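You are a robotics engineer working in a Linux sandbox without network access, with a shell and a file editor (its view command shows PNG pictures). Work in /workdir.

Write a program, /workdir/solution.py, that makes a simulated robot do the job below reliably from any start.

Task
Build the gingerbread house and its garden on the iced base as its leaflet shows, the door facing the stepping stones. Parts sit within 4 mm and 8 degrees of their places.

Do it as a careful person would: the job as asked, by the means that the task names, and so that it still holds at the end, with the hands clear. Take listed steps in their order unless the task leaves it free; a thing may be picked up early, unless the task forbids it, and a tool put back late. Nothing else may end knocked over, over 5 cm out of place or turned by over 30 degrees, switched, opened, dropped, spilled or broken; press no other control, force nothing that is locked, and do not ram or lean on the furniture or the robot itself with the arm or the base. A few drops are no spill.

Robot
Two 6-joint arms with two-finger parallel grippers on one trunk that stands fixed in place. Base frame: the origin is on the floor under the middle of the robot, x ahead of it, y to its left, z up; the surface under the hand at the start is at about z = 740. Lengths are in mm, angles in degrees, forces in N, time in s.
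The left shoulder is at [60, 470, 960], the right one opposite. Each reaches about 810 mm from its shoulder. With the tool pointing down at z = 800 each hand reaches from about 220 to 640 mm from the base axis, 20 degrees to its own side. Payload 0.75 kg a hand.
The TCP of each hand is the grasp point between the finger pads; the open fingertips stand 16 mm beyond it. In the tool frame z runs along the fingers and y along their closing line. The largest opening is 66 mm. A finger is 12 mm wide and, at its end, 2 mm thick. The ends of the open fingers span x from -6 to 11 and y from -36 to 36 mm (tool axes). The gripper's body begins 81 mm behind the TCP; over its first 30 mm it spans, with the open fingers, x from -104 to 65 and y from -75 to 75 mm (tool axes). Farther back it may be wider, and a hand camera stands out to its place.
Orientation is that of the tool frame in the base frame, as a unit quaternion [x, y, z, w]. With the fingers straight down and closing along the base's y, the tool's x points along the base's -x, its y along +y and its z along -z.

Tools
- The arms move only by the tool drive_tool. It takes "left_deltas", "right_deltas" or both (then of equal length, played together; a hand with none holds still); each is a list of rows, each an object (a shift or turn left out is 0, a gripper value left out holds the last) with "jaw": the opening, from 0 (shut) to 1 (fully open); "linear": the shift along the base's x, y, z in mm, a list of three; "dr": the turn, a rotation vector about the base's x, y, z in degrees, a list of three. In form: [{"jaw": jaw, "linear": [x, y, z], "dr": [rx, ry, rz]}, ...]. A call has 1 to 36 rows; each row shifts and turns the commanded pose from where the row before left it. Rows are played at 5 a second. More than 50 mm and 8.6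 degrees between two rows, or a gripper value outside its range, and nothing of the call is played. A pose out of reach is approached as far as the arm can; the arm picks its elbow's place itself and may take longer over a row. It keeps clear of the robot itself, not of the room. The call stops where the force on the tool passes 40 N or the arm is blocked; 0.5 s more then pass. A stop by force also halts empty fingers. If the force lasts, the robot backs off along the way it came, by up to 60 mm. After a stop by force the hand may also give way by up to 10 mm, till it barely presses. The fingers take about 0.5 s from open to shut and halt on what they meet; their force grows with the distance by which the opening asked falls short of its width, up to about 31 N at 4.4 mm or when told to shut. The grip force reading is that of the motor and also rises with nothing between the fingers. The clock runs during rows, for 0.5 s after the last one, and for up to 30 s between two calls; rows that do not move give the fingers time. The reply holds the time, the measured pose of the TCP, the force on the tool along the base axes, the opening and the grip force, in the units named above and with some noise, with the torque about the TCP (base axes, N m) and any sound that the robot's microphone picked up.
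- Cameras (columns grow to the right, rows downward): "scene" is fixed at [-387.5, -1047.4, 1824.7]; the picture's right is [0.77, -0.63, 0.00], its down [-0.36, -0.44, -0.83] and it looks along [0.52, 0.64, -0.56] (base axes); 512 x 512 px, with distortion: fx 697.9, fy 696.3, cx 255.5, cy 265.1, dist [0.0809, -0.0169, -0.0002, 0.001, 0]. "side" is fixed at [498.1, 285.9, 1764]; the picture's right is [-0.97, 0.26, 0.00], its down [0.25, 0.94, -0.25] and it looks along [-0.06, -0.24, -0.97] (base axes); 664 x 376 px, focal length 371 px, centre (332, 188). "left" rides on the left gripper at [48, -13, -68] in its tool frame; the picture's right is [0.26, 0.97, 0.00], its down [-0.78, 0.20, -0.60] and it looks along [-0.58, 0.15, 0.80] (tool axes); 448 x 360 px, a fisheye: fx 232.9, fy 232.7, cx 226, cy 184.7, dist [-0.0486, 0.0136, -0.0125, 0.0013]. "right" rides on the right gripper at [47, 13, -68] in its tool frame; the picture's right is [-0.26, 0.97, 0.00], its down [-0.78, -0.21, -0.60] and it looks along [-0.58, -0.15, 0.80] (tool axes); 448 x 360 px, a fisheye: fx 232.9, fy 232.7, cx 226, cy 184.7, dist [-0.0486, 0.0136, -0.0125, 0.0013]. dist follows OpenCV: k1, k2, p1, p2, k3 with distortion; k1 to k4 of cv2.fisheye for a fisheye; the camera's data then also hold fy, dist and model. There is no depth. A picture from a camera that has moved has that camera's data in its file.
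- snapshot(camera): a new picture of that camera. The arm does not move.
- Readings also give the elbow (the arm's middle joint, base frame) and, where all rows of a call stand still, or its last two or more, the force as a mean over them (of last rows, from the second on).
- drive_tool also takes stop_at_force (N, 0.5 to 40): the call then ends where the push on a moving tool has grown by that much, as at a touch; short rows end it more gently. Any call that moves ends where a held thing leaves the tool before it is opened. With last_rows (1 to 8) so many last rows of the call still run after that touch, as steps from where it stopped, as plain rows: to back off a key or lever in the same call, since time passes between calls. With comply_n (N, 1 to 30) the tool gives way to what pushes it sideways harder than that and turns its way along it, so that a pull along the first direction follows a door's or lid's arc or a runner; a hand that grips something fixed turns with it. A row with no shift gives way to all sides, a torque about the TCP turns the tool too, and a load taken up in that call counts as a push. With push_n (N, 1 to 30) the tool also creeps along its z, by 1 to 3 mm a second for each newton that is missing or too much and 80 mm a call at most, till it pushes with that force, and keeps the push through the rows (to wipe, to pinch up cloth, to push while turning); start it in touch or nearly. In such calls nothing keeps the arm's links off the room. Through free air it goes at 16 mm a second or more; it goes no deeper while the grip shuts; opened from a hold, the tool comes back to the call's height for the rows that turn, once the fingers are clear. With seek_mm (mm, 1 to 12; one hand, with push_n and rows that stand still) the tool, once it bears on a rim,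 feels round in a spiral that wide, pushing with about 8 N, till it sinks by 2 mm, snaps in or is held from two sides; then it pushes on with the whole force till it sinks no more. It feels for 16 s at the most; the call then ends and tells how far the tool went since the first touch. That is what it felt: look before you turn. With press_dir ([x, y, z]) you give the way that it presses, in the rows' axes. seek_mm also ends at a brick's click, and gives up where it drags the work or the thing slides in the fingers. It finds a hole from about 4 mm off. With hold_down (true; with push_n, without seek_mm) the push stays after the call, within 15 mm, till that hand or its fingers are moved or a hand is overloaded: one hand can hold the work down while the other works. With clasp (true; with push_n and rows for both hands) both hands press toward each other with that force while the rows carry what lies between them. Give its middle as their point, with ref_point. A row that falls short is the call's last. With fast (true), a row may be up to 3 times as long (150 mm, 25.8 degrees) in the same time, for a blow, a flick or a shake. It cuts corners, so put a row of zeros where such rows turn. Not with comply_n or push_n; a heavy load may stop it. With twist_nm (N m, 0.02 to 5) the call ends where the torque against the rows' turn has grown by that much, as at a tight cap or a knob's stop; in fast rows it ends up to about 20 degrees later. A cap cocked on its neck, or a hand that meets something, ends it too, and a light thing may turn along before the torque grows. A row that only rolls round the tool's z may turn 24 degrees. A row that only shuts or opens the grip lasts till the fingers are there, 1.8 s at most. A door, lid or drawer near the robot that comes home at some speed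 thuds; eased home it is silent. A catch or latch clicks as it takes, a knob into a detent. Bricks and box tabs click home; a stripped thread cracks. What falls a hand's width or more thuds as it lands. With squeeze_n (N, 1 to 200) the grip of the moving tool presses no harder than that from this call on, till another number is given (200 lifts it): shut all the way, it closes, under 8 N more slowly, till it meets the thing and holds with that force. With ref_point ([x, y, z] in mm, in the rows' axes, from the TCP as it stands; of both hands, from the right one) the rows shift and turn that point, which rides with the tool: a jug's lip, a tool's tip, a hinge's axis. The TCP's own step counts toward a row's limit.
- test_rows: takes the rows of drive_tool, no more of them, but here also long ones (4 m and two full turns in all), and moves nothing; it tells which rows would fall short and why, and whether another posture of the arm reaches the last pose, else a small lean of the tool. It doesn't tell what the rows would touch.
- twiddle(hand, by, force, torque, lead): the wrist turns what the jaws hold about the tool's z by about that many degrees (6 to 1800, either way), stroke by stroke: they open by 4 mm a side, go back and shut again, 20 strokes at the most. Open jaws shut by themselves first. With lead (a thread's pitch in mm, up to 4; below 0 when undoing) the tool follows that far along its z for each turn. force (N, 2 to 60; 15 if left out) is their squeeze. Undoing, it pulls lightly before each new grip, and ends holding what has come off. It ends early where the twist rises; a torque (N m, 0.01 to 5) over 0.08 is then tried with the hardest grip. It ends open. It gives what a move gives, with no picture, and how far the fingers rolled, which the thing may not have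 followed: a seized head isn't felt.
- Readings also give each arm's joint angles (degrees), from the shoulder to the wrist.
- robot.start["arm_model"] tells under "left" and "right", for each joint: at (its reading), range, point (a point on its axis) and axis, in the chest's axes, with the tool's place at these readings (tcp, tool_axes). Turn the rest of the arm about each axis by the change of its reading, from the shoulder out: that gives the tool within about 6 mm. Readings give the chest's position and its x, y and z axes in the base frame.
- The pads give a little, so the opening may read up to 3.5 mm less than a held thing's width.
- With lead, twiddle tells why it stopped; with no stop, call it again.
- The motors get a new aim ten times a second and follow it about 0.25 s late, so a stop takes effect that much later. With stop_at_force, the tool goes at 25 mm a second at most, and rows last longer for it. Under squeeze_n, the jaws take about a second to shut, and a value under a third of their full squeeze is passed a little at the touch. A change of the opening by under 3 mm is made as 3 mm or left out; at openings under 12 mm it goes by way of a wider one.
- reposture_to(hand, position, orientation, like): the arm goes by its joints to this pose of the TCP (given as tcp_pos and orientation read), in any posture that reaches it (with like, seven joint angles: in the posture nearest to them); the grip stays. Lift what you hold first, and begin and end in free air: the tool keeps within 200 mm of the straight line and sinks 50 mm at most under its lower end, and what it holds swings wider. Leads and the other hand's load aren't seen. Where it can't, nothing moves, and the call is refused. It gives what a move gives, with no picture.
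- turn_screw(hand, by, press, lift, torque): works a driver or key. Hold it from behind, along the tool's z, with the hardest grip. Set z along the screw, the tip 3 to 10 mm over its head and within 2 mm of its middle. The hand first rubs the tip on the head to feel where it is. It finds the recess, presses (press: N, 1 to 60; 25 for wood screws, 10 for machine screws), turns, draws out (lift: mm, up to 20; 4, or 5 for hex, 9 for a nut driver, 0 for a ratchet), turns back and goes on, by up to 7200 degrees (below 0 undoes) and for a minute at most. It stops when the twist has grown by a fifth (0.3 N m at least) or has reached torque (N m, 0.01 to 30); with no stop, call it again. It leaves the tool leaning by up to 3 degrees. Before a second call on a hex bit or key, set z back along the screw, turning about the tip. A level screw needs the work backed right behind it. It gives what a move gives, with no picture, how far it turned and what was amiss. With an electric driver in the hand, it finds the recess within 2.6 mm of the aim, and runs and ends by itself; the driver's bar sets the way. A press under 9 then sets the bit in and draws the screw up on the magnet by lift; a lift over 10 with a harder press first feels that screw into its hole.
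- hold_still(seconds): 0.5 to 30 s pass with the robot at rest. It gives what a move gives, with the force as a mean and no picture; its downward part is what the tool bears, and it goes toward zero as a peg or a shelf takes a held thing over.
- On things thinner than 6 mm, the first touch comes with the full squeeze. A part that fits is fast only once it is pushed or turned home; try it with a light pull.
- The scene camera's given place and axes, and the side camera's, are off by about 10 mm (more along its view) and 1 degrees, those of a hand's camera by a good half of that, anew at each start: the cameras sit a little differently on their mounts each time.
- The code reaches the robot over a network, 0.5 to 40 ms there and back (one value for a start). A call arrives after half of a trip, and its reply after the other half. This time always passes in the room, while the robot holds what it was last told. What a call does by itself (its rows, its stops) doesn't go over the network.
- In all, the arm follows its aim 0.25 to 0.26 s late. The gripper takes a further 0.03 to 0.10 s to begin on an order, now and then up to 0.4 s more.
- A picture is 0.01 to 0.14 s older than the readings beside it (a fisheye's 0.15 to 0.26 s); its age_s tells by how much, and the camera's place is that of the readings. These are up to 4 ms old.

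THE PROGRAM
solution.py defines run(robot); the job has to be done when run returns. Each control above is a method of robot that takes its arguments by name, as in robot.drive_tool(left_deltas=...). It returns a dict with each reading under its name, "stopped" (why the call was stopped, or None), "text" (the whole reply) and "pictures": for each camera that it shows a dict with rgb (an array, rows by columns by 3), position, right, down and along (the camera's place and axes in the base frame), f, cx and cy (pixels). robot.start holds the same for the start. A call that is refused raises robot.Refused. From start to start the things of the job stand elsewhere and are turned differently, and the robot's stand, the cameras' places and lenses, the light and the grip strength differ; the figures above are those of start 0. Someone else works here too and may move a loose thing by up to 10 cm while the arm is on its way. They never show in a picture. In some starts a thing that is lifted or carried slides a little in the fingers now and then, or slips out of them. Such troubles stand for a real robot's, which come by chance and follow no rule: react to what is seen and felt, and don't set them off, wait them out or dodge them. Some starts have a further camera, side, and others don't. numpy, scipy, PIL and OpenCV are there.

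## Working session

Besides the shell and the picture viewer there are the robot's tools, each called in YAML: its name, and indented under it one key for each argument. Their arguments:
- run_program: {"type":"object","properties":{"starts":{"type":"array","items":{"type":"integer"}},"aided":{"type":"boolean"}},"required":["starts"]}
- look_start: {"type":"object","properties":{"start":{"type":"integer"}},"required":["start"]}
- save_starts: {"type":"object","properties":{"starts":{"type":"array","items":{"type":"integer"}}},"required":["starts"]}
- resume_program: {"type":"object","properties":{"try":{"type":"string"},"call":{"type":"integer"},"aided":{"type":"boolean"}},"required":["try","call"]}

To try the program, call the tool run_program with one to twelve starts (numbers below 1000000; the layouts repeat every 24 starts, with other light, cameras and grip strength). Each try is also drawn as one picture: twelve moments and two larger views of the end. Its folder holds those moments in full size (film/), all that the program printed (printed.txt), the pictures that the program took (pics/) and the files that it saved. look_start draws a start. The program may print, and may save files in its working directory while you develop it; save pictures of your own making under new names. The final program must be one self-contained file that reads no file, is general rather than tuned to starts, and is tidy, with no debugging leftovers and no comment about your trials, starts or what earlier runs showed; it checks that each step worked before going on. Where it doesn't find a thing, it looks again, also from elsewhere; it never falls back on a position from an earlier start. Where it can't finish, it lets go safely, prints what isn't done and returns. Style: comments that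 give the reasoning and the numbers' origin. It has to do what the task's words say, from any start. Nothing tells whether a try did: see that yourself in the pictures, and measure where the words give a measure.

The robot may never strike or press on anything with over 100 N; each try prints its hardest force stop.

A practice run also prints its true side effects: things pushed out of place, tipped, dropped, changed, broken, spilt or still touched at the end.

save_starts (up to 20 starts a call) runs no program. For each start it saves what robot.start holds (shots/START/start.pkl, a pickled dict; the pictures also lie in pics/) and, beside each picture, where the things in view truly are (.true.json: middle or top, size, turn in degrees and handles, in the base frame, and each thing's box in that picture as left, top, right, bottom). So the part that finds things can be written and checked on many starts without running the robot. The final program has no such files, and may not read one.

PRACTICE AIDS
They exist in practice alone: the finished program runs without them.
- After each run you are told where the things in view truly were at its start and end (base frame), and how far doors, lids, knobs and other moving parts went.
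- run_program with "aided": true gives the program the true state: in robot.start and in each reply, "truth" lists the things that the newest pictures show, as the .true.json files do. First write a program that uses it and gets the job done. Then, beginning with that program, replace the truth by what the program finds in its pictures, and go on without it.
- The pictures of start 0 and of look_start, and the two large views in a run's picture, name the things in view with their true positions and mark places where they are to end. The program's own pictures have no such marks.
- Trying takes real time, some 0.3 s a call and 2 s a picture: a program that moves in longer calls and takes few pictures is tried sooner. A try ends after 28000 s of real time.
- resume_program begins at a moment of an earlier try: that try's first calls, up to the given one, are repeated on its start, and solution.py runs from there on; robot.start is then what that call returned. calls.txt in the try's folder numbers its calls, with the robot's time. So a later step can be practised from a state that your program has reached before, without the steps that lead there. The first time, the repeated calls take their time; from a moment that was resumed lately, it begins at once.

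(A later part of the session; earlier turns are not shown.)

```bash
cd /workdir; cat src/i_survey.py; cat tmp/sv.py | head -80; ls shots | wc -l; ls shots | tr '\n' ' '
```

```text
# ---------------------------------------------------------------------------------------------
# Finding things
# ---------------------------------------------------------------------------------------------

def upright(kind, pose):
    """Whether this is a plate that stands in a slot."""
    return kind in PLATES and pose[2, 2] > 0.8 and pose[2, 3] > TABLE + RACK_FLOOR / 2


def misfit(thing, pose):
    """How far a part is from a pose: mm at its middle, and degrees. A round part may spin."""
    angle = norm(difference(thing.pose, pose)[3:])
    if thing.kind in ROUND:
        angle = angle_between(thing.pose[:3, 2], pose[:3, 2])
    return norm(thing.centre - apply(pose, thing.middle)), angle


class Surveyor(Bench):
    """The bench, with the means to find out what stands where."""
    # Points to look at so that the pictures cover all of the table that the arms can reach.
    LOOKOUTS = [(500, -40), (290, -40), (660, -130), (660, -360), (470, -230), (480, -420),
                (280, -330), (280, 180), (430, 290), (610, 270)]

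    def __init__(self, robot):
        super().__init__(robot)
        self.calibration = Calibration(self.arms)
        self.missing = []   # the parts whose place is not known
        self.overviews = 0

    def base_in(self, view):
        """The base's pose in one view, free in all six ways: the camera's own errors go in too."""
        others = self.standing(self.base) + [arm.load for arm in self.arms if arm.load]
        if self.base:
            fit = Fit('base', self.base.pose, [view], [4, 4, 3, 1, 1, 1.5], others)
            if fit.match > 0.75 and fit.count > 60:
                return fit
        fits = [Fit('base', pose, [view], [8, 8, 12, 4, 4, 2])
                for pose in sweep('base', flat(0, 0, 0), [view])]
        fits = [fit for fit in fits if fit.match > 0.7 and fit.count > 90]
        return max(fits, key=lambda fit: fit.match * fit.count, default=None)

    def calibrate(self, rounds):
        """Look at the base from postures as unlike each other as may be."""
        for arm in self.arms:
            seen, lookouts = [], itertools.cycle([(520, -30), (480, 90), (520, -130), (360, 0)])

            def unlike(ways, q):
                apart = [norm((q - earlier) * [1.5, 1.5, 1, 1, 1, 0.5]) for earlier in seen]
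                steep = angle_between(ways, Z)
                return np.maximum(steep - 35, 0) / 4 - (np.min(apart, 0) / 12 if seen else 0)

            fit = self.base
            for _ in range(rounds + 5):
                spot = np.r_[self.base.centre[:2] if fit else next(lookouts), TABLE + BASE_TOP + 1]
                view = self.look(spot, [arm], (215, 260, 340) if fit else (300, 380), unlike)
                fit = self.base_in(view)
                if fit:
                    seen.append(arm.q)
                    self.place_base(self.calibration.add(arm, view, fit))
                    self.weigh_colours(arm, view, fit)
                if len(seen) == rounds:
                    break
            else:
                raise Trouble('the iced base was not found')

    def weigh_colours(self, arm, view, fit):
        """The icing is white: it tells the camera's colour cast."""
        x, y = grid(span(-120, 120, 12), span(-84, 84, 12))
        points = apply(fit.pose, np.c_[x, y, 0 * x + BASE_TOP])
        pixels = view.project(points[view.shows(points, self.standing(self.base))])
        rgb = sample(view.rgb, pixels[None])[0]
        rgb = rgb[(rgb.max(1) < 250) & (rgb[:, 2] > np.median(rgb[:, 2]) - 15)]
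        if len(rgb) > 20:
            self.balance[arm] = (self.balance[arm] + np.median(rgb[:, 1:2] / rgb, axis=0)) / 2

    def place_base(self, pose):
        if not self.base:
            self.base = Thing('base', pose)
            self.things.append(self.base)
        for thing in self.things:
            if thing.seat is not None:
                thing.pose = pose @ thing.seat
        self.base.pose = pose

    def fit(self, kind, guess, views, but=(), loose=1.0):
        """Fit a thing that rests on something: it slides and turns more than it tips or rises."""
        pivot, spread = shift(*Thing(kind, guess).centre), [3, 3, 1, 1.5, 1.5, 3]
        if upright(kind, guess):
            pivot, spread = guess, [3, 1, 0.7, 3, 1, 1.5]
        elif kind == 'lollipop':
            down = TABLE + BALL_RADIUS - guess[2, 3]   # a ball that is so low lies on the table
            guess = raised(guess, down * (down > -5))
            pivot, spread = shift(*guess[:3, 3]), [3, 3, 0.2 if down > -5 else 2, 6, 6, 6]
        elif kind not in RESTS:
            spread = [3, 3, 0.2, 0.03, 0.03, 2]
        others = [thing for thing in self.things if thing not in but]
        return Fit(kind, guess, views, loose * np.array(spread), others, pivot)

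    def survey(self):
        """Find the kit's holders and all its parts."""
        self.things, self.missing = [self.base], [kind for kind, _ in PARTS]
        views = self.overview()
        guesses = flat(*grid(span(730, 930, 4), span(-150, 250, 4)), 0)   # it faces the robot
        self.things.append(self.best_fit(
            'leaflet', guesses[[agreements('leaflet', guesses, views, 3).argmax()]], views).thing)
        self.find_rack(views)
        self.far_end, self.left_end = np.inf, self.rack.centre[1] + 125
        guesses = sweep('block', flat(0, 0, 0), views, self.things, 3, self.resting_on(False, 30))
        self.things.append(self.best_fit('block', guesses, views).thing)
        self.right_end = self.things[-1].centre[1] - 115   # the table ends soon after the block
        self.find_missing(views)
        self.floor = TABLE

    def overview(self):
        """Pictures of the whole table, each time from other places."""
        offset = 45 * bool(self.overviews) * turn(2, 137.5 * self.overviews)[:3, 0]
        views, self.overviews = [], self.overviews + 1
        for spot in self.LOOKOUTS:
            with contextlib.suppress(Trouble):
                views.append(self.look([*spot, TABLE + 20] + offset, distances=(260, 300, 340)))
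        return views

    def best_fit(self, kind, guesses, views, but=(), least=0.25):
        fits = [self.fit(kind, guess, views, but) for guess in guesses]
        if not fits or max(fit.match for fit in fits) < least:
            raise Trouble(f'the {kind} was not found')
        return max((fit for fit in fits if fit.match >= least), key=lambda fit: fit.evidence)

    def rack_views(self, pose):
        """Slanting views: from above, a plate is a mere line and a slot passes for a fence."""
        pose = pose @ turn(2, 180 * (pose[0, 0] < 0))
        return [self.look(apply(pose, [x, 0, 50]), distances=(200, 240, 280),
                          wish=from_side(Z - lean * pose[:3, 0], 0.4))
                for x, lean in ((-110, 1.1), (-60, 0.6), (20, 0.6), (100, 0.6))]

    def find_rack(self, views):
        """Find the rack and its plates, adding to the views."""
        rough = self.best_fit('rack', sweep('rack', flat(0, 0, 0), views, self.things, 1), views,
                              least=0).pose
        views += self.rack_views(rough)
        # One slot looks like the next, so only the rack's ends tell where its middle is, and it
        # takes the plates to tell which parts of it are in sight.
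        guesses, known = rough @ shift(span(-82, 82, 41)), len(self.things)
        self.rack = self.best_fit('rack', guesses, views[-4:]).thing
        self.things.append(self.rack)
        self.find_racked(views)
        slots = np.array([thing.pose[:3, 3] for thing in self.things[known + 1:]]).reshape(-1, 3)
        holding = (np.abs(apply(inverse(guesses), slots)[..., 0]) < 135).all(1)
        self.rack.pose = self.best_fit('rack', guesses[holding], views[-4:], [self.rack]).pose
        self.find_racked(views)

    def find_missing(self, views):
        self.find_racked(views)
        for x, lean in ((100, -0.5), (-100, -0.8), (0, 0.5), (100, 0.5)):   # plates hide each other
            if set(self.missing) & set(PLATES):
                with contextlib.suppress(Trouble):
                    way = np.sign(self.rack.pose[0, 0]) * self.rack.pose[:3, 0]
                    spots = self.rack.centre + x * way + np.outer((-30, 0, 30), Y) + 55 * Z
                    views = views + [self.look(spots, wish=from_side(Z + lean * way, 0.3))]
                    self.find_racked(views[-1:])
        for kind in sorted(self.missing, key=lambda kind: kind == 'stem'):   # the faintest is last
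            with contextlib.suppress(Trouble):
                self.things.append(Thing(kind, self.search(kind, views)))
                self.missing.remove(kind)

    def resting_on(self, holder, margin=4.0):
        """Tells where something can lie: on the bare table, or else on a holder's bare top."""
        things = self.standing()

        def allowed(ground):
            low, high = (ground * [1, 1, 0] + (TABLE + height) * Z for height in (3, 24))
            if holder:
                taken = [t.distance(high, margin) < margin for t in things if t.kind in RESTS]
                return ~np.any(taken, axis=0) & np.any(
                    [t.distance(low, 0.1) <= 0 for t in things if t.kind in HOLDERS], axis=0)
            return np.all([t.distance(low, margin) >= margin for t in things]
                          + [ground[..., 1] < self.left_end], axis=0)
        return allowed

    def find_racked(self, views):
        """Look for the missing plates in the rack, in the views that face each slot best."""
        fits = []
        for slot in RACK_SLOTS:
            line = apply(self.rack.pose, np.c_[[slot] * 9, span(-88, 88, 22), [45] * 9])

            def worth(view):
                ways = view.eye - line
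                facing = np.minimum(np.abs(unit(ways) @ self.rack.pose[:3, 0]), 0.55)
                return view.shows(line, self.things) @ (facing / norm(ways) ** 2)

            best = sorted(views, key=worth)[-4:]
            for kind in sorted(set(self.missing) & set(PLATES)):
                room = 96 - SOLIDS[kind][0].size[0]
                places, leans = grid(span(-room, room, 2), (-9, 0, 9))
                poses = self.rack.pose @ flat(slot, places, 90, RACK_FLOOR) @ turn(0, leans)
                sights = [view.for_kind(kind, self.things) for view in best]
                scores = agreements(kind, poses, sights, 2)
                while scores.max() > 2.4 * len(best):
                    peak = scores.argmax()
                    scores[np.abs(places - places[peak]) < (100 - room) * 0.6] = 0
                    fits.append(self.fit(kind, poses[peak], best))
        for fit in sorted(fits, key=lambda fit: -fit.evidence):
            if (fit.thing.kind in self.missing and self.plausible(fit.thing)
                    and fit.match > (0.35 if len(views) > 1 else 0.55)
                    and fit.count > 10 + 12 * len(fit.views)):
                self.missing.remove(fit.thing.kind)
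                self.things.append(fit.thing)

    def lying(self, kind, views):
        """Batches of poses at which a part may lie, the likeliest ways of lying first."""
        for holder in (True, False) if kind in ('cap', 'candy stick') else (False, True):
            level, allowed = TABLE + 19 * holder, self.resting_on(holder)
            for rest in RESTS[kind][::-1 if kind == 'stem' else 1]:
                yield sweep(kind, raised(rest, level), views, self.things, 4, allowed)
            if kind in PLATES:   # it may have landed on its foot
                yield sweep(kind, shift(z=level), views, self.things, 4, allowed)
            if kind == 'lollipop':   # over an edge or leaning in the block's hole: go by its ball
                for height, lean in [(BALL_RADIUS, 75)] + [(30, 25)] * holder:
                    for ball in sweep(kind, shift(z=level + height), views, self.things, 1,
                                      allowed):
                        yield ball @ turn(2, span(0, 340, 20)) @ turn(0, lean)
        seats = [self.base.pose @ seat for each, seat in PARTS if each == kind]
        yield seats
        for seat in seats * (kind == 'roof'):   # slid askew on the gables
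            x, y, angle = grid(span(-8, 40, 4), span(-28, 28, 4), span(-60, 60, 6))
            poses = seat @ shift(x, y, 3) @ turn(2, angle)
            scores = np.hstack([agreements(kind, some, views, 3) for some in np.split(poses, 13)])
            yield poses[np.argsort(-scores)[:30:5]]
        yield sweep(kind, raised(RESTS[kind][0], TABLE + 19), views, self.things, 4)

    def search(self, kind, views):
        """The pose of a part of this kind that is not among the known things."""
        def nearest(spot):
            return [view for view in sorted(views, key=lambda view: norm(view.eye - spot))
                    if view.shows(spot[None])[0]][:3]

        batches = ([self.fit(kind, guess, nearest(Thing(kind, guess).centre)) for guess in batch]
                   for batch in self.lying(kind, views))
        for fits in batches:
            fits = [fit for fit in fits if fit.share > 0.3 and self.plausible(fit.thing)]
            for fit in sorted(fits, key=lambda fit: -fit.share)[:2]:
                fit = self.confirm(fit)
                if fit:
                    return fit.pose
        raise Trouble(f'a {kind} was not found')

    def plausible(self, part):
        """Whether a part can be there: it rests on something, and passes through nothing."""
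        core = apply(part.pose, PART_BALLS[part.kind][:, :3])
        skin = apply(part.pose, np.vstack(list(EDGES[part.kind].values()))[:, :3])
        rests = np.min([skin[:, 2] - TABLE] + [thing.distance(skin) for thing in self.things]) < 6
        return rests and all(thing.distance(part.centre[None])[0] > 0 if thing.kind in HOLDERS
                             else (thing.distance(core) < 2).mean() < 0.2 for thing in self.things)

    def refit(self, kind, guess, views, but=(), looseness=(1, 3, 6)):
        """Fit a part that may have shifted or tipped: ever more loosely till it matches well.

        A plate slides along its slot, and leans in it by up to 12 degrees, or by twice that if it
        was knocked; a lollipop rolls. A loose fit may slide along the line of sight, so it has to
        match clearly better.
        """
        best, steps = (-1, None), [shift()]
        if upright(kind, guess):
            steps += [*turn(0, [-8, 8, -18, 18]), *shift([-10, 10, -20, 20])]
        elif kind == 'lollipop' and len(looseness) > 1:
            rolled = shift(*guess[:3, 3]) @ turn(2, span(0, 340, 20)) @ turn(0, 80)
            steps += [*inverse(guess) @ rolled]
        for loose in looseness:
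            for step in steps if loose == looseness[0] else steps[:1]:
                fit = self.fit(kind, guess @ step, views, but, loose)
                if loose > 1:
                    fit = self.fit(kind, fit.pose, views, but, 1.5)
                score = fit.match * (fit.count > 12) - 0.025 * (loose - 1)
                score -= min(norm(difference(shift(), step)) / 400, 0.06)
                best = max(best, (score, fit), key=lambda pair: pair[0])
                if score > 0.72:
                    break
            if best[0] > (0.45 if upright(kind, guess) else 0.7):
                break
        return best[1]

    def examine(self, thing, enough):
        """Fit a part in a close look. One picture hardly tells distance, so a part that is not
        quite as thought gets a second, from aside. A stem or a lollipop that stands is a mere
        disc from above.
        """
        slant = 28 if thing.kind == 'stem' else 50 * (thing.kind == 'lollipop') * thing.pose[2, 2]

        def first(ways, _):
            return 0.1 * np.abs(angle_between(ways, Z) - slant)

        def aside(ways, q):
            apart = angle_between(ways, views[0].eye - thing.centre)
            return 0.15 * np.abs(apart - 45) + first(ways, q) / 3

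        spots, views = apply(thing.pose, PART_BALLS[thing.kind][:, :3]), []
        for wish in (across(thing.pose, Z) if upright(thing.kind, thing.pose) else first, aside):
            views.append(self.look(spots, wish=wish, but=[thing]))
            fit = self.refit(thing.kind, thing.pose, views, [thing])
            if fit.match > enough and misfit(thing, fit.pose)[0] < 3.5:
                break
        return fit

    def confirm(self, fit):
        """Bear a fit out by close looks."""
        least = 0.64 if fit.thing.kind == 'stem' else 0.5   # pale wood may pass for a stem
        try:
            fit = self.examine(fit.thing, 0.8)
            if least - 0.12 < fit.match <= least and self.plausible(fit.thing):
                fit = self.examine(fit.thing, 0.8)
        except Trouble:
            return None
        sure = fit.match > least and fit.count > 20
        if fit.thing.kind == 'cap':   # only the dark hole in its underside tells which way up it is
            view, ring = fit.views[0], apply(turn(2, span(0, 315, 45)), 8 * X)
            pixels = view.project(fit.thing.centre + 7 * Z + [0 * ring, ring])
            red = sample(view.rgb, pixels)[..., 0]
            sure &= (red[0, 0] < 0.6 * np.median(red[1])) == (fit.pose[2, 2] < 0)
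        return fit if sure and self.plausible(fit.thing) else None
"sv.py RUN_startK i j k ... : views with the believed things drawn in"
from data import *
import sys
def overlay(v,k=2,kinds=None,things=None):
    im=cv2.resize(bgr(v),None,fx=k,fy=k,interpolation=cv2.INTER_CUBIC)
    T=things or [Thing(a,p) for a,p,_,_ in v.d['things']]
    for t in T:
        if t.kind=='leaflet' or (kinds and t.kind not in kinds): continue
        for c in EDGES[t.kind]:
            tr=Trace(v,c,EDGES[t.kind][c],t,t.pose,[o for o in T if o is not t])
            for p in tr.pixels: cv2.circle(im,(int((p[0]+.5)*k*16-8),int((p[1]+.5)*k*16-8)),16,(255,0,0) if t.kind in HOLDERS else (0,255,0),-1,cv2.LINE_AA,4)
    return im
def crop(v,im,P,k,r):
    p=(v.project(np.array([P],float))[0]+.5)*k; return cv2.getRectSubPix(im,(2*r,2*r),(float(p[0]),float(p[1])))
def sheet(ims,cols,path='/workdir/tmp/a.png'):
    while len(ims)%cols: ims.append(ims[0]*0)
    cv2.imwrite(path,np.vstack([np.hstack(ims[i:i+cols]) for i in range(0,len(ims),cols)]))
if __name__=='__main__':
    V,L=load(sys.argv[1]); a=sys.argv[2:]; z=0
    if a[0].startswith('z'): z=float(a.pop(0)[1:])
    ims=[]
    for i in map(int,a):
        v=V[i]
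        if z:
            im=overlay(v,z); held=[Thing(a,p) for a,p,_,h in v.d['things'] if h]
            P=held[0].centre if held else apply(v.pose@inverse(v.d['mount']),[0,0,45])
            im=crop(v,im,P,z,240)
        else: im=overlay(v,1.5)
        ims.append(label(im,'%d %s'%(i,v.d['arm'])))
    sheet(ims,min(len(ims),3 if z else 2))
24
0 1 10 11 12 13 14 15 16 17 18 19 2 20 21 22 23 3 4 5 6 7 8 9 
```

```bash
cd /workdir; python3 -c "
import cv2,glob,numpy as np
fs=['000_left','000_right','010_left','016_left','030_right','035_right','040_right','045_right']
ims=[cv2.imread('runs/044_start196/pics/%s.png'%f) for f in fs]
for f,i in zip(fs,ims): print(f,i.reshape(-1,3).mean(0),(i>=250).reshape(-1,3).mean(0))
cv2.imwrite('tmp/a.png',np.vstack([np.hstack(ims[:4]),np.hstack(ims[4:])]))
"; cat runs/044_start196/pics/000_right.json
```

```text
000_left [ 72.88450521  87.75432788 104.51505456] [0. 0. 0.]
000_right [179.90413566 196.48086558 200.50174231] [0.26431052 0.53249008 0.5937686 ]
010_left [ 87.10977183  96.72298487 108.97483879] [0. 0. 0.]
016_left [ 85.02143477  96.27046131 109.83409598] [0. 0. 0.]
030_right [167.00099826 185.52847842 194.4156622 ] [0.32447297 0.4624256  0.57862723]
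035_right [170.42827381 196.22246404 203.98684896] [0.23384797 0.53333953 0.64097842]
040_right [167.20078125 191.58337054 200.28919891] [0.27328869 0.50071925 0.6141121 ]
045_right [183.29619916 201.50023562 206.62918527] [0.29019097 0.61813616 0.66883061]
{"position": [285.8, -104.4, 1088.5], "right": [0.252, 0.9676, -0.0144], "down": [0.7831, -0.1952, 0.5905], "along": [0.5686, -0.1601, -0.8069], "f": 232.9, "cx": 226.0, "cy": 184.7, "fy": 232.7, "dist": [-0.0486, 0.0136, -0.0125, 0.0013], "model": "fisheye", "age_s": 0.224}
```

View /workdir/tmp/a.png

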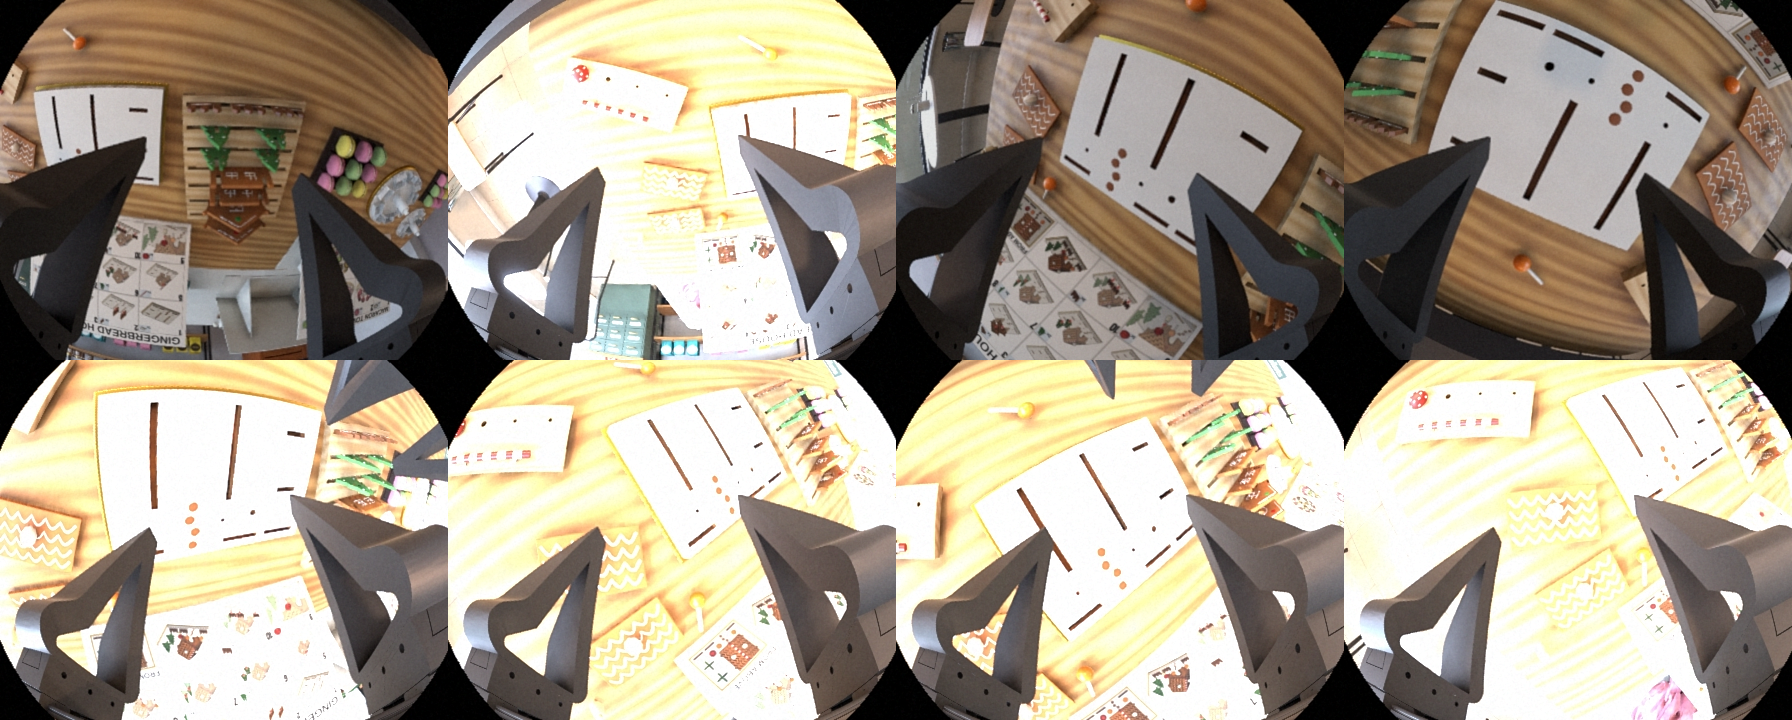

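```bash
cd /workdir; python3 -c "
import cv2,glob,numpy as np,os
R={}
for d in sorted(glob.glob('runs/*_start*'))+sorted(glob.glob('shots/*')):
    s=int(d.split('start')[-1]) if 'runs' in d else int(d.split('/')[-1])
    for c in ('left','right','scene','side'):
        fs=glob.glob(d+'/pics/000_%s.png'%c)
        if fs and (s,c) not in R:
            i=cv2.imread(fs[0]); m=i.max(2)>8
            R[s,c]=(np.median(i[...,1][m]),(i[...,2]>=250).mean())
for c in ('left','right','scene','side'):
    a=sorted([(round(float(v[0])),round(float(v[1]),2),k[0]) for k,v in R.items() if k[1]==c])
    print(c,len(a),a[:5],a[len(a)//2],a[-8:])
for f in sorted(glob.glob('runs/044_start196/pics/*_right.png')):
    i=cv2.imread(f); print(os.path.basename(f),round(float(i[...,1].mean())),round(float((i[...,2]>=250).mean()),2),end=' | ')
"; cat runs/044_start196/calls.txt | tail -3
```

```text
left 91 [(78, 0.0, 179), (80, 0.0, 189), (81, 0.0, 159), (82, 0.0, 143), (84, 0.0, 186)] (102, 0.0, 21) [(114, 0.05, 2), (115, 0.0, 176), (116, 0.0, 150), (116, 0.01, 154), (116, 0.07, 147), (118, 0.04, 8), (119, 0.04, 181), (122, 0.07, 155)]
right 91 [(96, 0.0, 16), (98, 0.0, 8), (100, 0.0, 5), (100, 0.0, 185), (100, 0.0, 194)] (113, 0.0, 148) [(130, 0.05, 189), (130, 0.08, 149), (135, 0.1, 17), (135, 0.16, 161), (143, 0.11, 10), (147, 0.16, 12), (158, 0.31, 165), (252, 0.59, 196)]
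scene 91 [(71, 0.0, 136), (75, 0.0, 187), (76, 0.0, 177), (76, 0.0, 193), (77, 0.0, 3)] (88, 0.0, 166) [(105, 0.0, 151), (105, 0.0, 170), (105, 0.0, 199), (106, 0.0, 14), (106, 0.0, 163), (108, 0.0, 200), (110, 0.0, 182), (111, 0.0, 138)]
side 91 [(68, 0.0, 191), (77, 0.0, 147), (77, 0.0, 159), (79, 0.0, 156), (79, 0.01, 174)] (95, 0.0, 19) [(106, 0.0, 15), (106, 0.0, 175), (106, 0.0, 186), (107, 0.0, 169), (108, 0.0, 151), (108, 0.0, 165), (110, 0.0, 6), (113, 0.0, 157)]
000_right.png 196 0.59 | 030_right.png 186 0.58 | 035_right.png 196 0.64 | 040_right.png 192 0.61 | 045_right.png 202 0.67 | 049_right.png 173 0.49 | 054_right.png 196 0.64 | 059_right.png 192 0.61 | 064_right.png 198 0.65 | 068_right.png 169 0.48 | 099_right.png 181 0.57 | 1003_right.png 193 0.63 | 1009_right.png 185 0.54 | 1013_right.png 203 0.63 | 1017_right.png 180 0.51 | 1021_right.png 195 0.62 | 1025_right.png 187 0.58 | 1029_right.png 202 0.62 | 1034_right.png 179 0.48 | 103_right.png 183 0.55 | 1057_right.png 197 0.63 | 1061_right.png 184 0.59 | 1065_right.png 181 0.55 | 1069_right.png 172 0.52 | 1073_right.png 189 0.62 | 1079_right.png 173 0.46 | 1083_right.png 197 0.64 | 1087_right.png 179 0.56 | 108_right.png 158 0.45 | 1091_right.png 189 0.6 | 1116_right.png 177 0.54 | 1120_right.png 182 0.58 | 1124_right.png 183 0.55 | 1128_right.png 178 0.53 | 1134_right.png 189 0.56 | 1138_right.png 163 0.43 | 113_right.png 191 0.62 | 1144_right.png 187 0.57 | 1148_right.png 195 0.58 | 1152_right.png 176 0.53 | 1175_right.png 189 0.63 | 1179_right.png 191 0.63 | 117_right.png 167 0.47 | 1183_right.png 181 0.56 | 1187_right.png 192 0.61 | 1192_right.png 183 0.54 | 1196_right.png 190 0.62 | 1200_right.png 177 0.53 | 1204_right.png 196 0.61 | 1208_right.png 177 0.5 | 1235_right.png 195 0.6 | 1239_right.png 189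 0.56 | 1243_right.png 188 0.56 | 1248_right.png 197 0.6 | 124_right.png 182 0.55 | 1252_right.png 179 0.51 | 1256_right.png 189 0.56 | 1260_right.png 192 0.58 | 1264_right.png 200 0.62 | 1268_right.png 178 0.48 | 128_right.png 188 0.58 | 1292_right.png 177 0.49 | 1296_right.png 197 0.59 | 1300_right.png 178 0.49 | 1304_right.png 193 0.59 | 1309_right.png 174 0.46 | 1313_right.png 181 0.52 | 1317_right.png 167 0.47 | 1321_right.png 196 0.6 | 1325_right.png 175 0.45 | 133_right.png 167 0.46 | 1349_right.png 184 0.53 | 1353_right.png 183 0.53 | 1359_right.png 182 0.56 | 1363_right.png 190 0.61 | 1367_right.png 177 0.47 | 1371_right.png 177 0.49 | 1376_right.png 174 0.53 | 137_right.png 191 0.6 | 1380_right.png 191 0.57 | 1384_right.png 176 0.47 | 1408_right.png 192 0.58 | 1412_right.png 197 0.59 | 1416_right.png 182 0.52 | 1420_right.png 202 0.62 | 1424_right.png 174 0.46 | 1429_right.png 191 0.62 | 1433_right.png 185 0.57 | 1437_right.png 170 0.46 | 1441_right.png 192 0.61 | 1464_right.png 194 0.63 | 1468_right.png 198 0.65 | 1472_right.png 195 0.63 | 1476_right.png 193 0.63 | 1480_right.png 177 0.5 | 1484_right.png 186 0.61 | 1488_right.png 183 0.58 | 1492_right.png 194 0.57 | 1496_right.png 178 0.5 | 1524_right.png 191 0.63 | 1528_right.png 184 0.56 | 1532_right.png 187 0.6 | 1536_right.png 193 0.59 | 1540_right.png 189 0.58 | 1544_right.png 189 0.57 | 1548_right.png 186 0.59 | 1552_right.png 181 0.58 | 1556_right.png 178 0.51 | 1578_right.png 192 0.58 | 1583_right.png 197 0.6 | 1587_right.png 176 0.48 | 1591_right.png 189 0.56 | 1595_right.png 170 0.44 | 1599_right.png 190 0.55 | 1603_right.png 176 0.51 | 1607_right.png 194 0.57 | 1611_right.png 170 0.45 | 1635_right.png 188 0.59 | 1639_right.png 178 0.55 | 1646_right.png 186 0.55 | 1652_right.png 196 0.65 | 1656_right.png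 163 0.44 | 165_right.png 188 0.55 | 1660_right.png 186 0.6 | 1664_right.png 186 0.6 | 1668_right.png 192 0.62 | 1672_right.png 175 0.49 | 1695_right.png 173 0.52 | 1699_right.png 185 0.6 | 1703_right.png 188 0.6 | 1707_right.png 178 0.55 | 170_right.png 197 0.59 | 1711_right.png 185 0.6 | 1716_right.png 166 0.42 | 1720_right.png 181 0.53 | 1727_right.png 190 0.58 | 1731_right.png 199 0.63 | 174_right.png 185 0.54 | 1754_right.png 189 0.62 | 1758_right.png 188 0.56 | 1762_right.png 192 0.59 | 1766_right.png 196 0.62 | 1770_right.png 162 0.46 | 1774_right.png 178 0.54 | 1778_right.png 174 0.5 | 1782_right.png 174 0.53 | 1789_right.png 193 0.59 | 178_right.png 189 0.57 | 1813_right.png 191 0.62 | 1817_right.png 168 0.48 | 1821_right.png 174 0.5 | 1825_right.png 177 0.55 | 1830_right.png 186 0.53 | 1834_right.png 165 0.43 | 1838_right.png 193 0.62 | 183_right.png 175 0.46 | 1842_right.png 180 0.55 | 1846_right.png 198 0.62 | 1871_right.png 192 0.63 | 1875_right.png 191 0.58 | 1879_right.png 186 0.55 | 1883_right.png 201 0.61 | 1887_right.png 168 0.44 | 1893_right.png 188 0.62 | 1897_right.png 191 0.62 | 189_right.png 171 0.49 | 1901_right.png 180 0.54 | 1905_right.png 183 0.58 | 1932_right.png 187 0.6 | 1936_right.png 192 0.62 | 193_right.png 172 0.49 | 1940_right.png 183 0.57 | 1944_right.png 176 0.52 | 1949_right.png 189 0.6 | 1953_right.png 164 0.45 | 1957_right.png 190 0.61 | 1961_right.png 193 0.58 | 1965_right.png 173 0.5 | 197_right.png 173 0.49 | 1991_right.png 180 0.57 | 1995_right.png 191 0.63 | 1999_right.png 192 0.63 | 2003_right.png 192 0.63 | 2007_right.png 189 0.59 | 2011_right.png 198 0.65 | 2015_right.png 175 0.55 | 2019_right.png 192 0.61 | 2023_right.png 171 0.49 | 202_right.png 183 0.55 | 2045_right.png 191 0.57 | 2049_right.png 196 0.6 | 2053_right.png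 187 0.55 | 2057_right.png 186 0.54 | 2061_right.png 172 0.48 | 2065_right.png 199 0.62 | 2069_right.png 182 0.56 | 2073_right.png 191 0.59 | 2077_right.png 173 0.45 | 2104_right.png 201 0.63 | 2108_right.png 203 0.63 | 2112_right.png 191 0.62 | 2116_right.png 192 0.57 | 2120_right.png 185 0.59 | 2124_right.png 197 0.65 | 2128_right.png 169 0.5 | 2132_right.png 185 0.59 | 2136_right.png 170 0.49 | 2158_right.png 193 0.56 | 2162_right.png 192 0.63 | 2168_right.png 185 0.53 | 2172_right.png 191 0.57 | 2176_right.png 171 0.47 | 2180_right.png 187 0.55 | 2184_right.png 183 0.54 | 2188_right.png 194 0.61 | 2193_right.png 169 0.45 | 2215_right.png 171 0.51 | 2219_right.png 194 0.64 | 2223_right.png 190 0.56 | 2227_right.png 195 0.59 | 2231_right.png 172 0.46 | 2235_right.png 198 0.64 | 2239_right.png 174 0.54 | 2243_right.png 186 0.58 | 2247_right.png 183 0.57 | 2272_right.png 184 0.59 | 2276_right.png 181 0.55 | 2280_right.png 169 0.5 | 2284_right.png 188 0.6 | 2288_right.png 176 0.49 | 2292_right.png 179 0.57 | 2296_right.png 173 0.51 | 229_right.png 174 0.54 | 2300_right.png 180 0.57 | 2306_right.png 192 0.58 | 2330_right.png 183 0.59 | 2334_right.png 183 0.57 | 2338_right.png 178 0.53 | 2342_right.png 186 0.59 | 2346_right.png 167 0.48 | 234_right.png 185 0.58 | 2350_right.png 187 0.59 | 2356_right.png 179 0.57 | 2360_right.png 183 0.55 | 2364_right.png 173 0.5 | 238_right.png 186 0.57 | 242_right.png 189 0.61 | 246_right.png 174 0.51 | 251_right.png 190 0.61 | 255_right.png 180 0.55 | 259_right.png 186 0.59 | 264_right.png 171 0.46 | 291_right.png 187 0.61 | 295_right.png 176 0.55 | 299_right.png 171 0.51 | 303_right.png 183 0.58 | 308_right.png 161 0.45 | 312_right.png 182 0.57 | 316_right.png 168 0.49 | 320_right.png 181 0.57 | 325_right.png 174 0.49 | 354_right.png 193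 0.62 | 358_right.png 196 0.61 | 362_right.png 185 0.56 | 366_right.png 193 0.61 | 370_right.png 185 0.58 | 374_right.png 186 0.59 | 379_right.png 183 0.57 | 383_right.png 187 0.6 | 387_right.png 173 0.49 | 410_right.png 183 0.58 | 414_right.png 184 0.59 | 418_right.png 170 0.49 | 423_right.png 189 0.61 | 427_right.png 176 0.48 | 431_right.png 193 0.64 | 435_right.png 177 0.53 | 439_right.png 194 0.62 | 443_right.png 175 0.53 | 470_right.png 191 0.6 | 474_right.png 177 0.53 | 480_right.png 185 0.59 | 484_right.png 191 0.62 | 488_right.png 176 0.5 | 492_right.png 185 0.59 | 497_right.png 174 0.53 | 501_right.png 194 0.6 | 505_right.png 174 0.49 | 528_right.png 195 0.62 | 532_right.png 196 0.62 | 536_right.png 182 0.57 | 540_right.png 195 0.61 | 544_right.png 182 0.54 | 548_right.png 190 0.57 | 552_right.png 175 0.55 | 557_right.png 188 0.62 | 561_right.png 172 0.49 | 587_right.png 192 0.58 | 591_right.png 191 0.57 | 595_right.png 185 0.53 | 599_right.png 192 0.57 | 603_right.png 174 0.46 | 607_right.png 182 0.53 | 611_right.png 176 0.48 | 616_right.png 194 0.58 | 620_right.png 171 0.45 | 646_right.png 188 0.56 | 650_right.png 185 0.54 | 654_right.png 187 0.58 | 658_right.png 207 0.65 | 662_right.png 173 0.46 | 667_right.png 183 0.59 | 671_right.png 184 0.57 | 676_right.png 180 0.54 | 680_right.png 186 0.58 | 706_right.png 178 0.54 | 710_right.png 171 0.51 | 716_right.png 181 0.55 | 720_right.png 184 0.57 | 724_right.png 166 0.48 | 728_right.png 182 0.54 | 732_right.png 185 0.6 | 737_right.png 177 0.55 | 742_right.png 189 0.58 | 766_right.png 195 0.6 | 770_right.png 200 0.65 | 774_right.png 179 0.51 | 778_right.png 189 0.63 | 782_right.png 192 0.62 | 786_right.png 189 0.63 | 790_right.png 181 0.57 | 794_right.png 193 0.64 | 798_right.png 182 0.55 | 826_right.png 194 0.61 |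 830_right.png 191 0.61 | 834_right.png 197 0.6 | 838_right.png 195 0.58 | 842_right.png 182 0.49 | 848_right.png 188 0.61 | 852_right.png 176 0.52 | 856_right.png 184 0.58 | 860_right.png 192 0.65 | 882_right.png 191 0.56 | 886_right.png 193 0.57 | 890_right.png 187 0.56 | 895_right.png 204 0.63 | 899_right.png 181 0.51 | 903_right.png 185 0.54 | 907_right.png 195 0.6 | 911_right.png 192 0.59 | 915_right.png 168 0.45 | 941_right.png 191 0.62 | 945_right.png 195 0.62 | 949_right.png 183 0.52 | 953_right.png 184 0.6 | 958_right.png 185 0.59 | 962_right.png 170 0.46 | 966_right.png 193 0.61 | 970_right.png 186 0.54 | 974_right.png 194 0.57 | 999_right.png 183 0.57 | 2284 3752.1 s snapshot
2285 3753.5 s reposture_to
2286 3758.2 s drive_tool
```

save_starts:
  starts: [1000,1001,1002,1003,1004,1005,1006,1007,1008,1009,1010,1011,1012,1013,1014,1015,1016,1017,1018,1019]

```text
shots/1000: start.pkl, pics/000_scene.true.json, pics/000_right.true.json, pics/000_left.true.json, pics/000_side.true.json
shots/1001: start.pkl, pics/000_scene.true.json, pics/000_right.true.json, pics/000_left.true.json, pics/000_side.true.json
shots/1002: start.pkl, pics/000_scene.true.json, pics/000_right.true.json, pics/000_left.true.json, pics/000_side.true.json
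shots/1003: start.pkl, pics/000_scene.true.json, pics/000_right.true.json, pics/000_left.true.json, pics/000_side.true.json
shots/1004: start.pkl, pics/000_scene.true.json, pics/000_right.true.json, pics/000_left.true.json, pics/000_side.true.json
shots/1005: start.pkl, pics/000_scene.true.json, pics/000_right.true.json, pics/000_left.true.json, pics/000_side.true.json
shots/1006: start.pkl, pics/000_scene.true.json, pics/000_right.true.json, pics/000_left.true.json, pics/000_side.true.json
shots/1007: start.pkl, pics/000_scene.true.json, pics/000_right.true.json, pics/000_left.true.json, pics/000_side.true.json
shots/1008: start.pkl, pics/000_scene.true.json, pics/000_right.true.json, pics/000_left.true.json, pics/000_side.true.json
shots/1009: start.pkl, pics/000_scene.true.json, pics/000_right.true.json, pics/000_left.true.json, pics/000_side.true.json
shots/1010: start.pkl, pics/000_scene.true.json, pics/000_right.true.json, pics/000_left.true.json, pics/000_side.true.json
shots/1011: start.pkl, pics/000_scene.true.json, pics/000_right.true.json, pics/000_left.true.json, pics/000_side.true.json
shots/1012: start.pkl, pics/000_scene.true.json, pics/000_right.true.json, pics/000_left.true.json, pics/000_side.true.json
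shots/1013: start.pkl, pics/000_scene.true.json, pics/000_right.true.json, pics/000_left.true.json, pics/000_side.true.json
shots/1014: start.pkl, pics/000_scene.true.json, pics/000_right.true.json, pics/000_left.true.json, pics/000_side.true.json
shots/1015: start.pkl, pics/000_scene.true.json, pics/000_right.true.json, pics/000_left.true.json, pics/000_side.true.json
shots/1016: start.pkl, pics/000_scene.true.json, pics/000_right.true.json, pics/000_left.true.json, pics/000_side.true.json
shots/1017: start.pkl, pics/000_scene.true.json, pics/000_right.true.json, pics/000_left.true.json, pics/000_side.true.json
shots/1018: start.pkl, pics/000_scene.true.json, pics/000_right.true.json, pics/000_left.true.json, pics/000_side.true.json
shots/1019: start.pkl, pics/000_scene.true.json, pics/000_right.true.json, pics/000_left.true.json, pics/000_side.true.json
```

```bash
cd /workdir; for r in 190 191 194 195; do ls runs/044_start$r/film | tr '\n' ' '; echo; done; python3 -c "
import cv2
print(cv2.imread('runs/044_start190/film.png').shape)"
```

```text
00_0s.png 01_57s.png 02_106s.png 03_197s.png 04_310s.png 05_484s.png 06_784s.png 07_966s.png 08_1194s.png 09_1471s.png 10_1810s.png 11_2184s.png 
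00_0s.png 01_54s.png 02_103s.png 03_197s.png 04_309s.png 05_481s.png 06_739s.png 07_918s.png 08_1132s.png 09_1401s.png 10_1723s.png 11_2040s.png 
00_0s.png 01_56s.png 02_94s.png 03_178s.png 04_288s.png 05_404s.png 06_617s.png 07_808s.png 08_998s.png 09_1230s.png 10_1438s.png 11_1752s.png 
00_0s.png 01_54s.png 02_103s.png 03_175s.png 04_287s.png 05_451s.png 06_696s.png 07_908s.png 08_1122s.png 09_1316s.png 10_1624s.png 11_1901s.png 
(1000, 1280, 3)
```

```bash
cd /workdir; md5sum solution.py final_v12.py; cat > tmp/expo.py <<'E'
import cv2,glob,numpy as np
R={}
for d in sorted(glob.glob('/workdir/shots/*')):
    s=int(d.split('/')[-1])
    if s<1000: continue
    for c in ('left','right'):
        i=cv2.imread(d+'/pics/000_%s.png'%c); m=i.max(2)>8
        R[s,c]=(np.median(i[...,1][m]),(i[...,2]>=250).mean())
for c in ('left','right'):
    a=sorted([(round(float(v[0])),round(float(v[1]),2),k[0]) for k,v in R.items() if k[1]==c])
    print(c,len(a),a[:5],a[len(a)//2],a[-8:])
E
python3 tmp/expo.py
```

```text
3d58020c546c0072b40f99f9f98de83b  solution.py
3d58020c546c0072b40f99f9f98de83b  final_v12.py
left 20 [(87, 0.0, 1008), (89, 0.0, 1002), (89, 0.0, 1013), (91, 0.0, 1010), (93, 0.0, 1014)] (95, 0.0, 1016) [(99, 0.0, 1009), (100, 0.0, 1012), (105, 0.0, 1011), (105, 0.01, 1003), (110, 0.0, 1001), (113, 0.0, 1015), (116, 0.03, 1017), (120, 0.08, 1007)]
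right 20 [(87, 0.0, 1018), (89, 0.0, 1015), (97, 0.0, 1001), (101, 0.0, 1006), (103, 0.0, 1004)] (112, 0.0, 1017) [(118, 0.0, 1003), (118, 0.0, 1011), (119, 0.01, 1012), (120, 0.0, 1008), (123, 0.01, 1002), (123, 0.05, 1009), (129, 0.09, 1014), (145, 0.15, 1019)]
```

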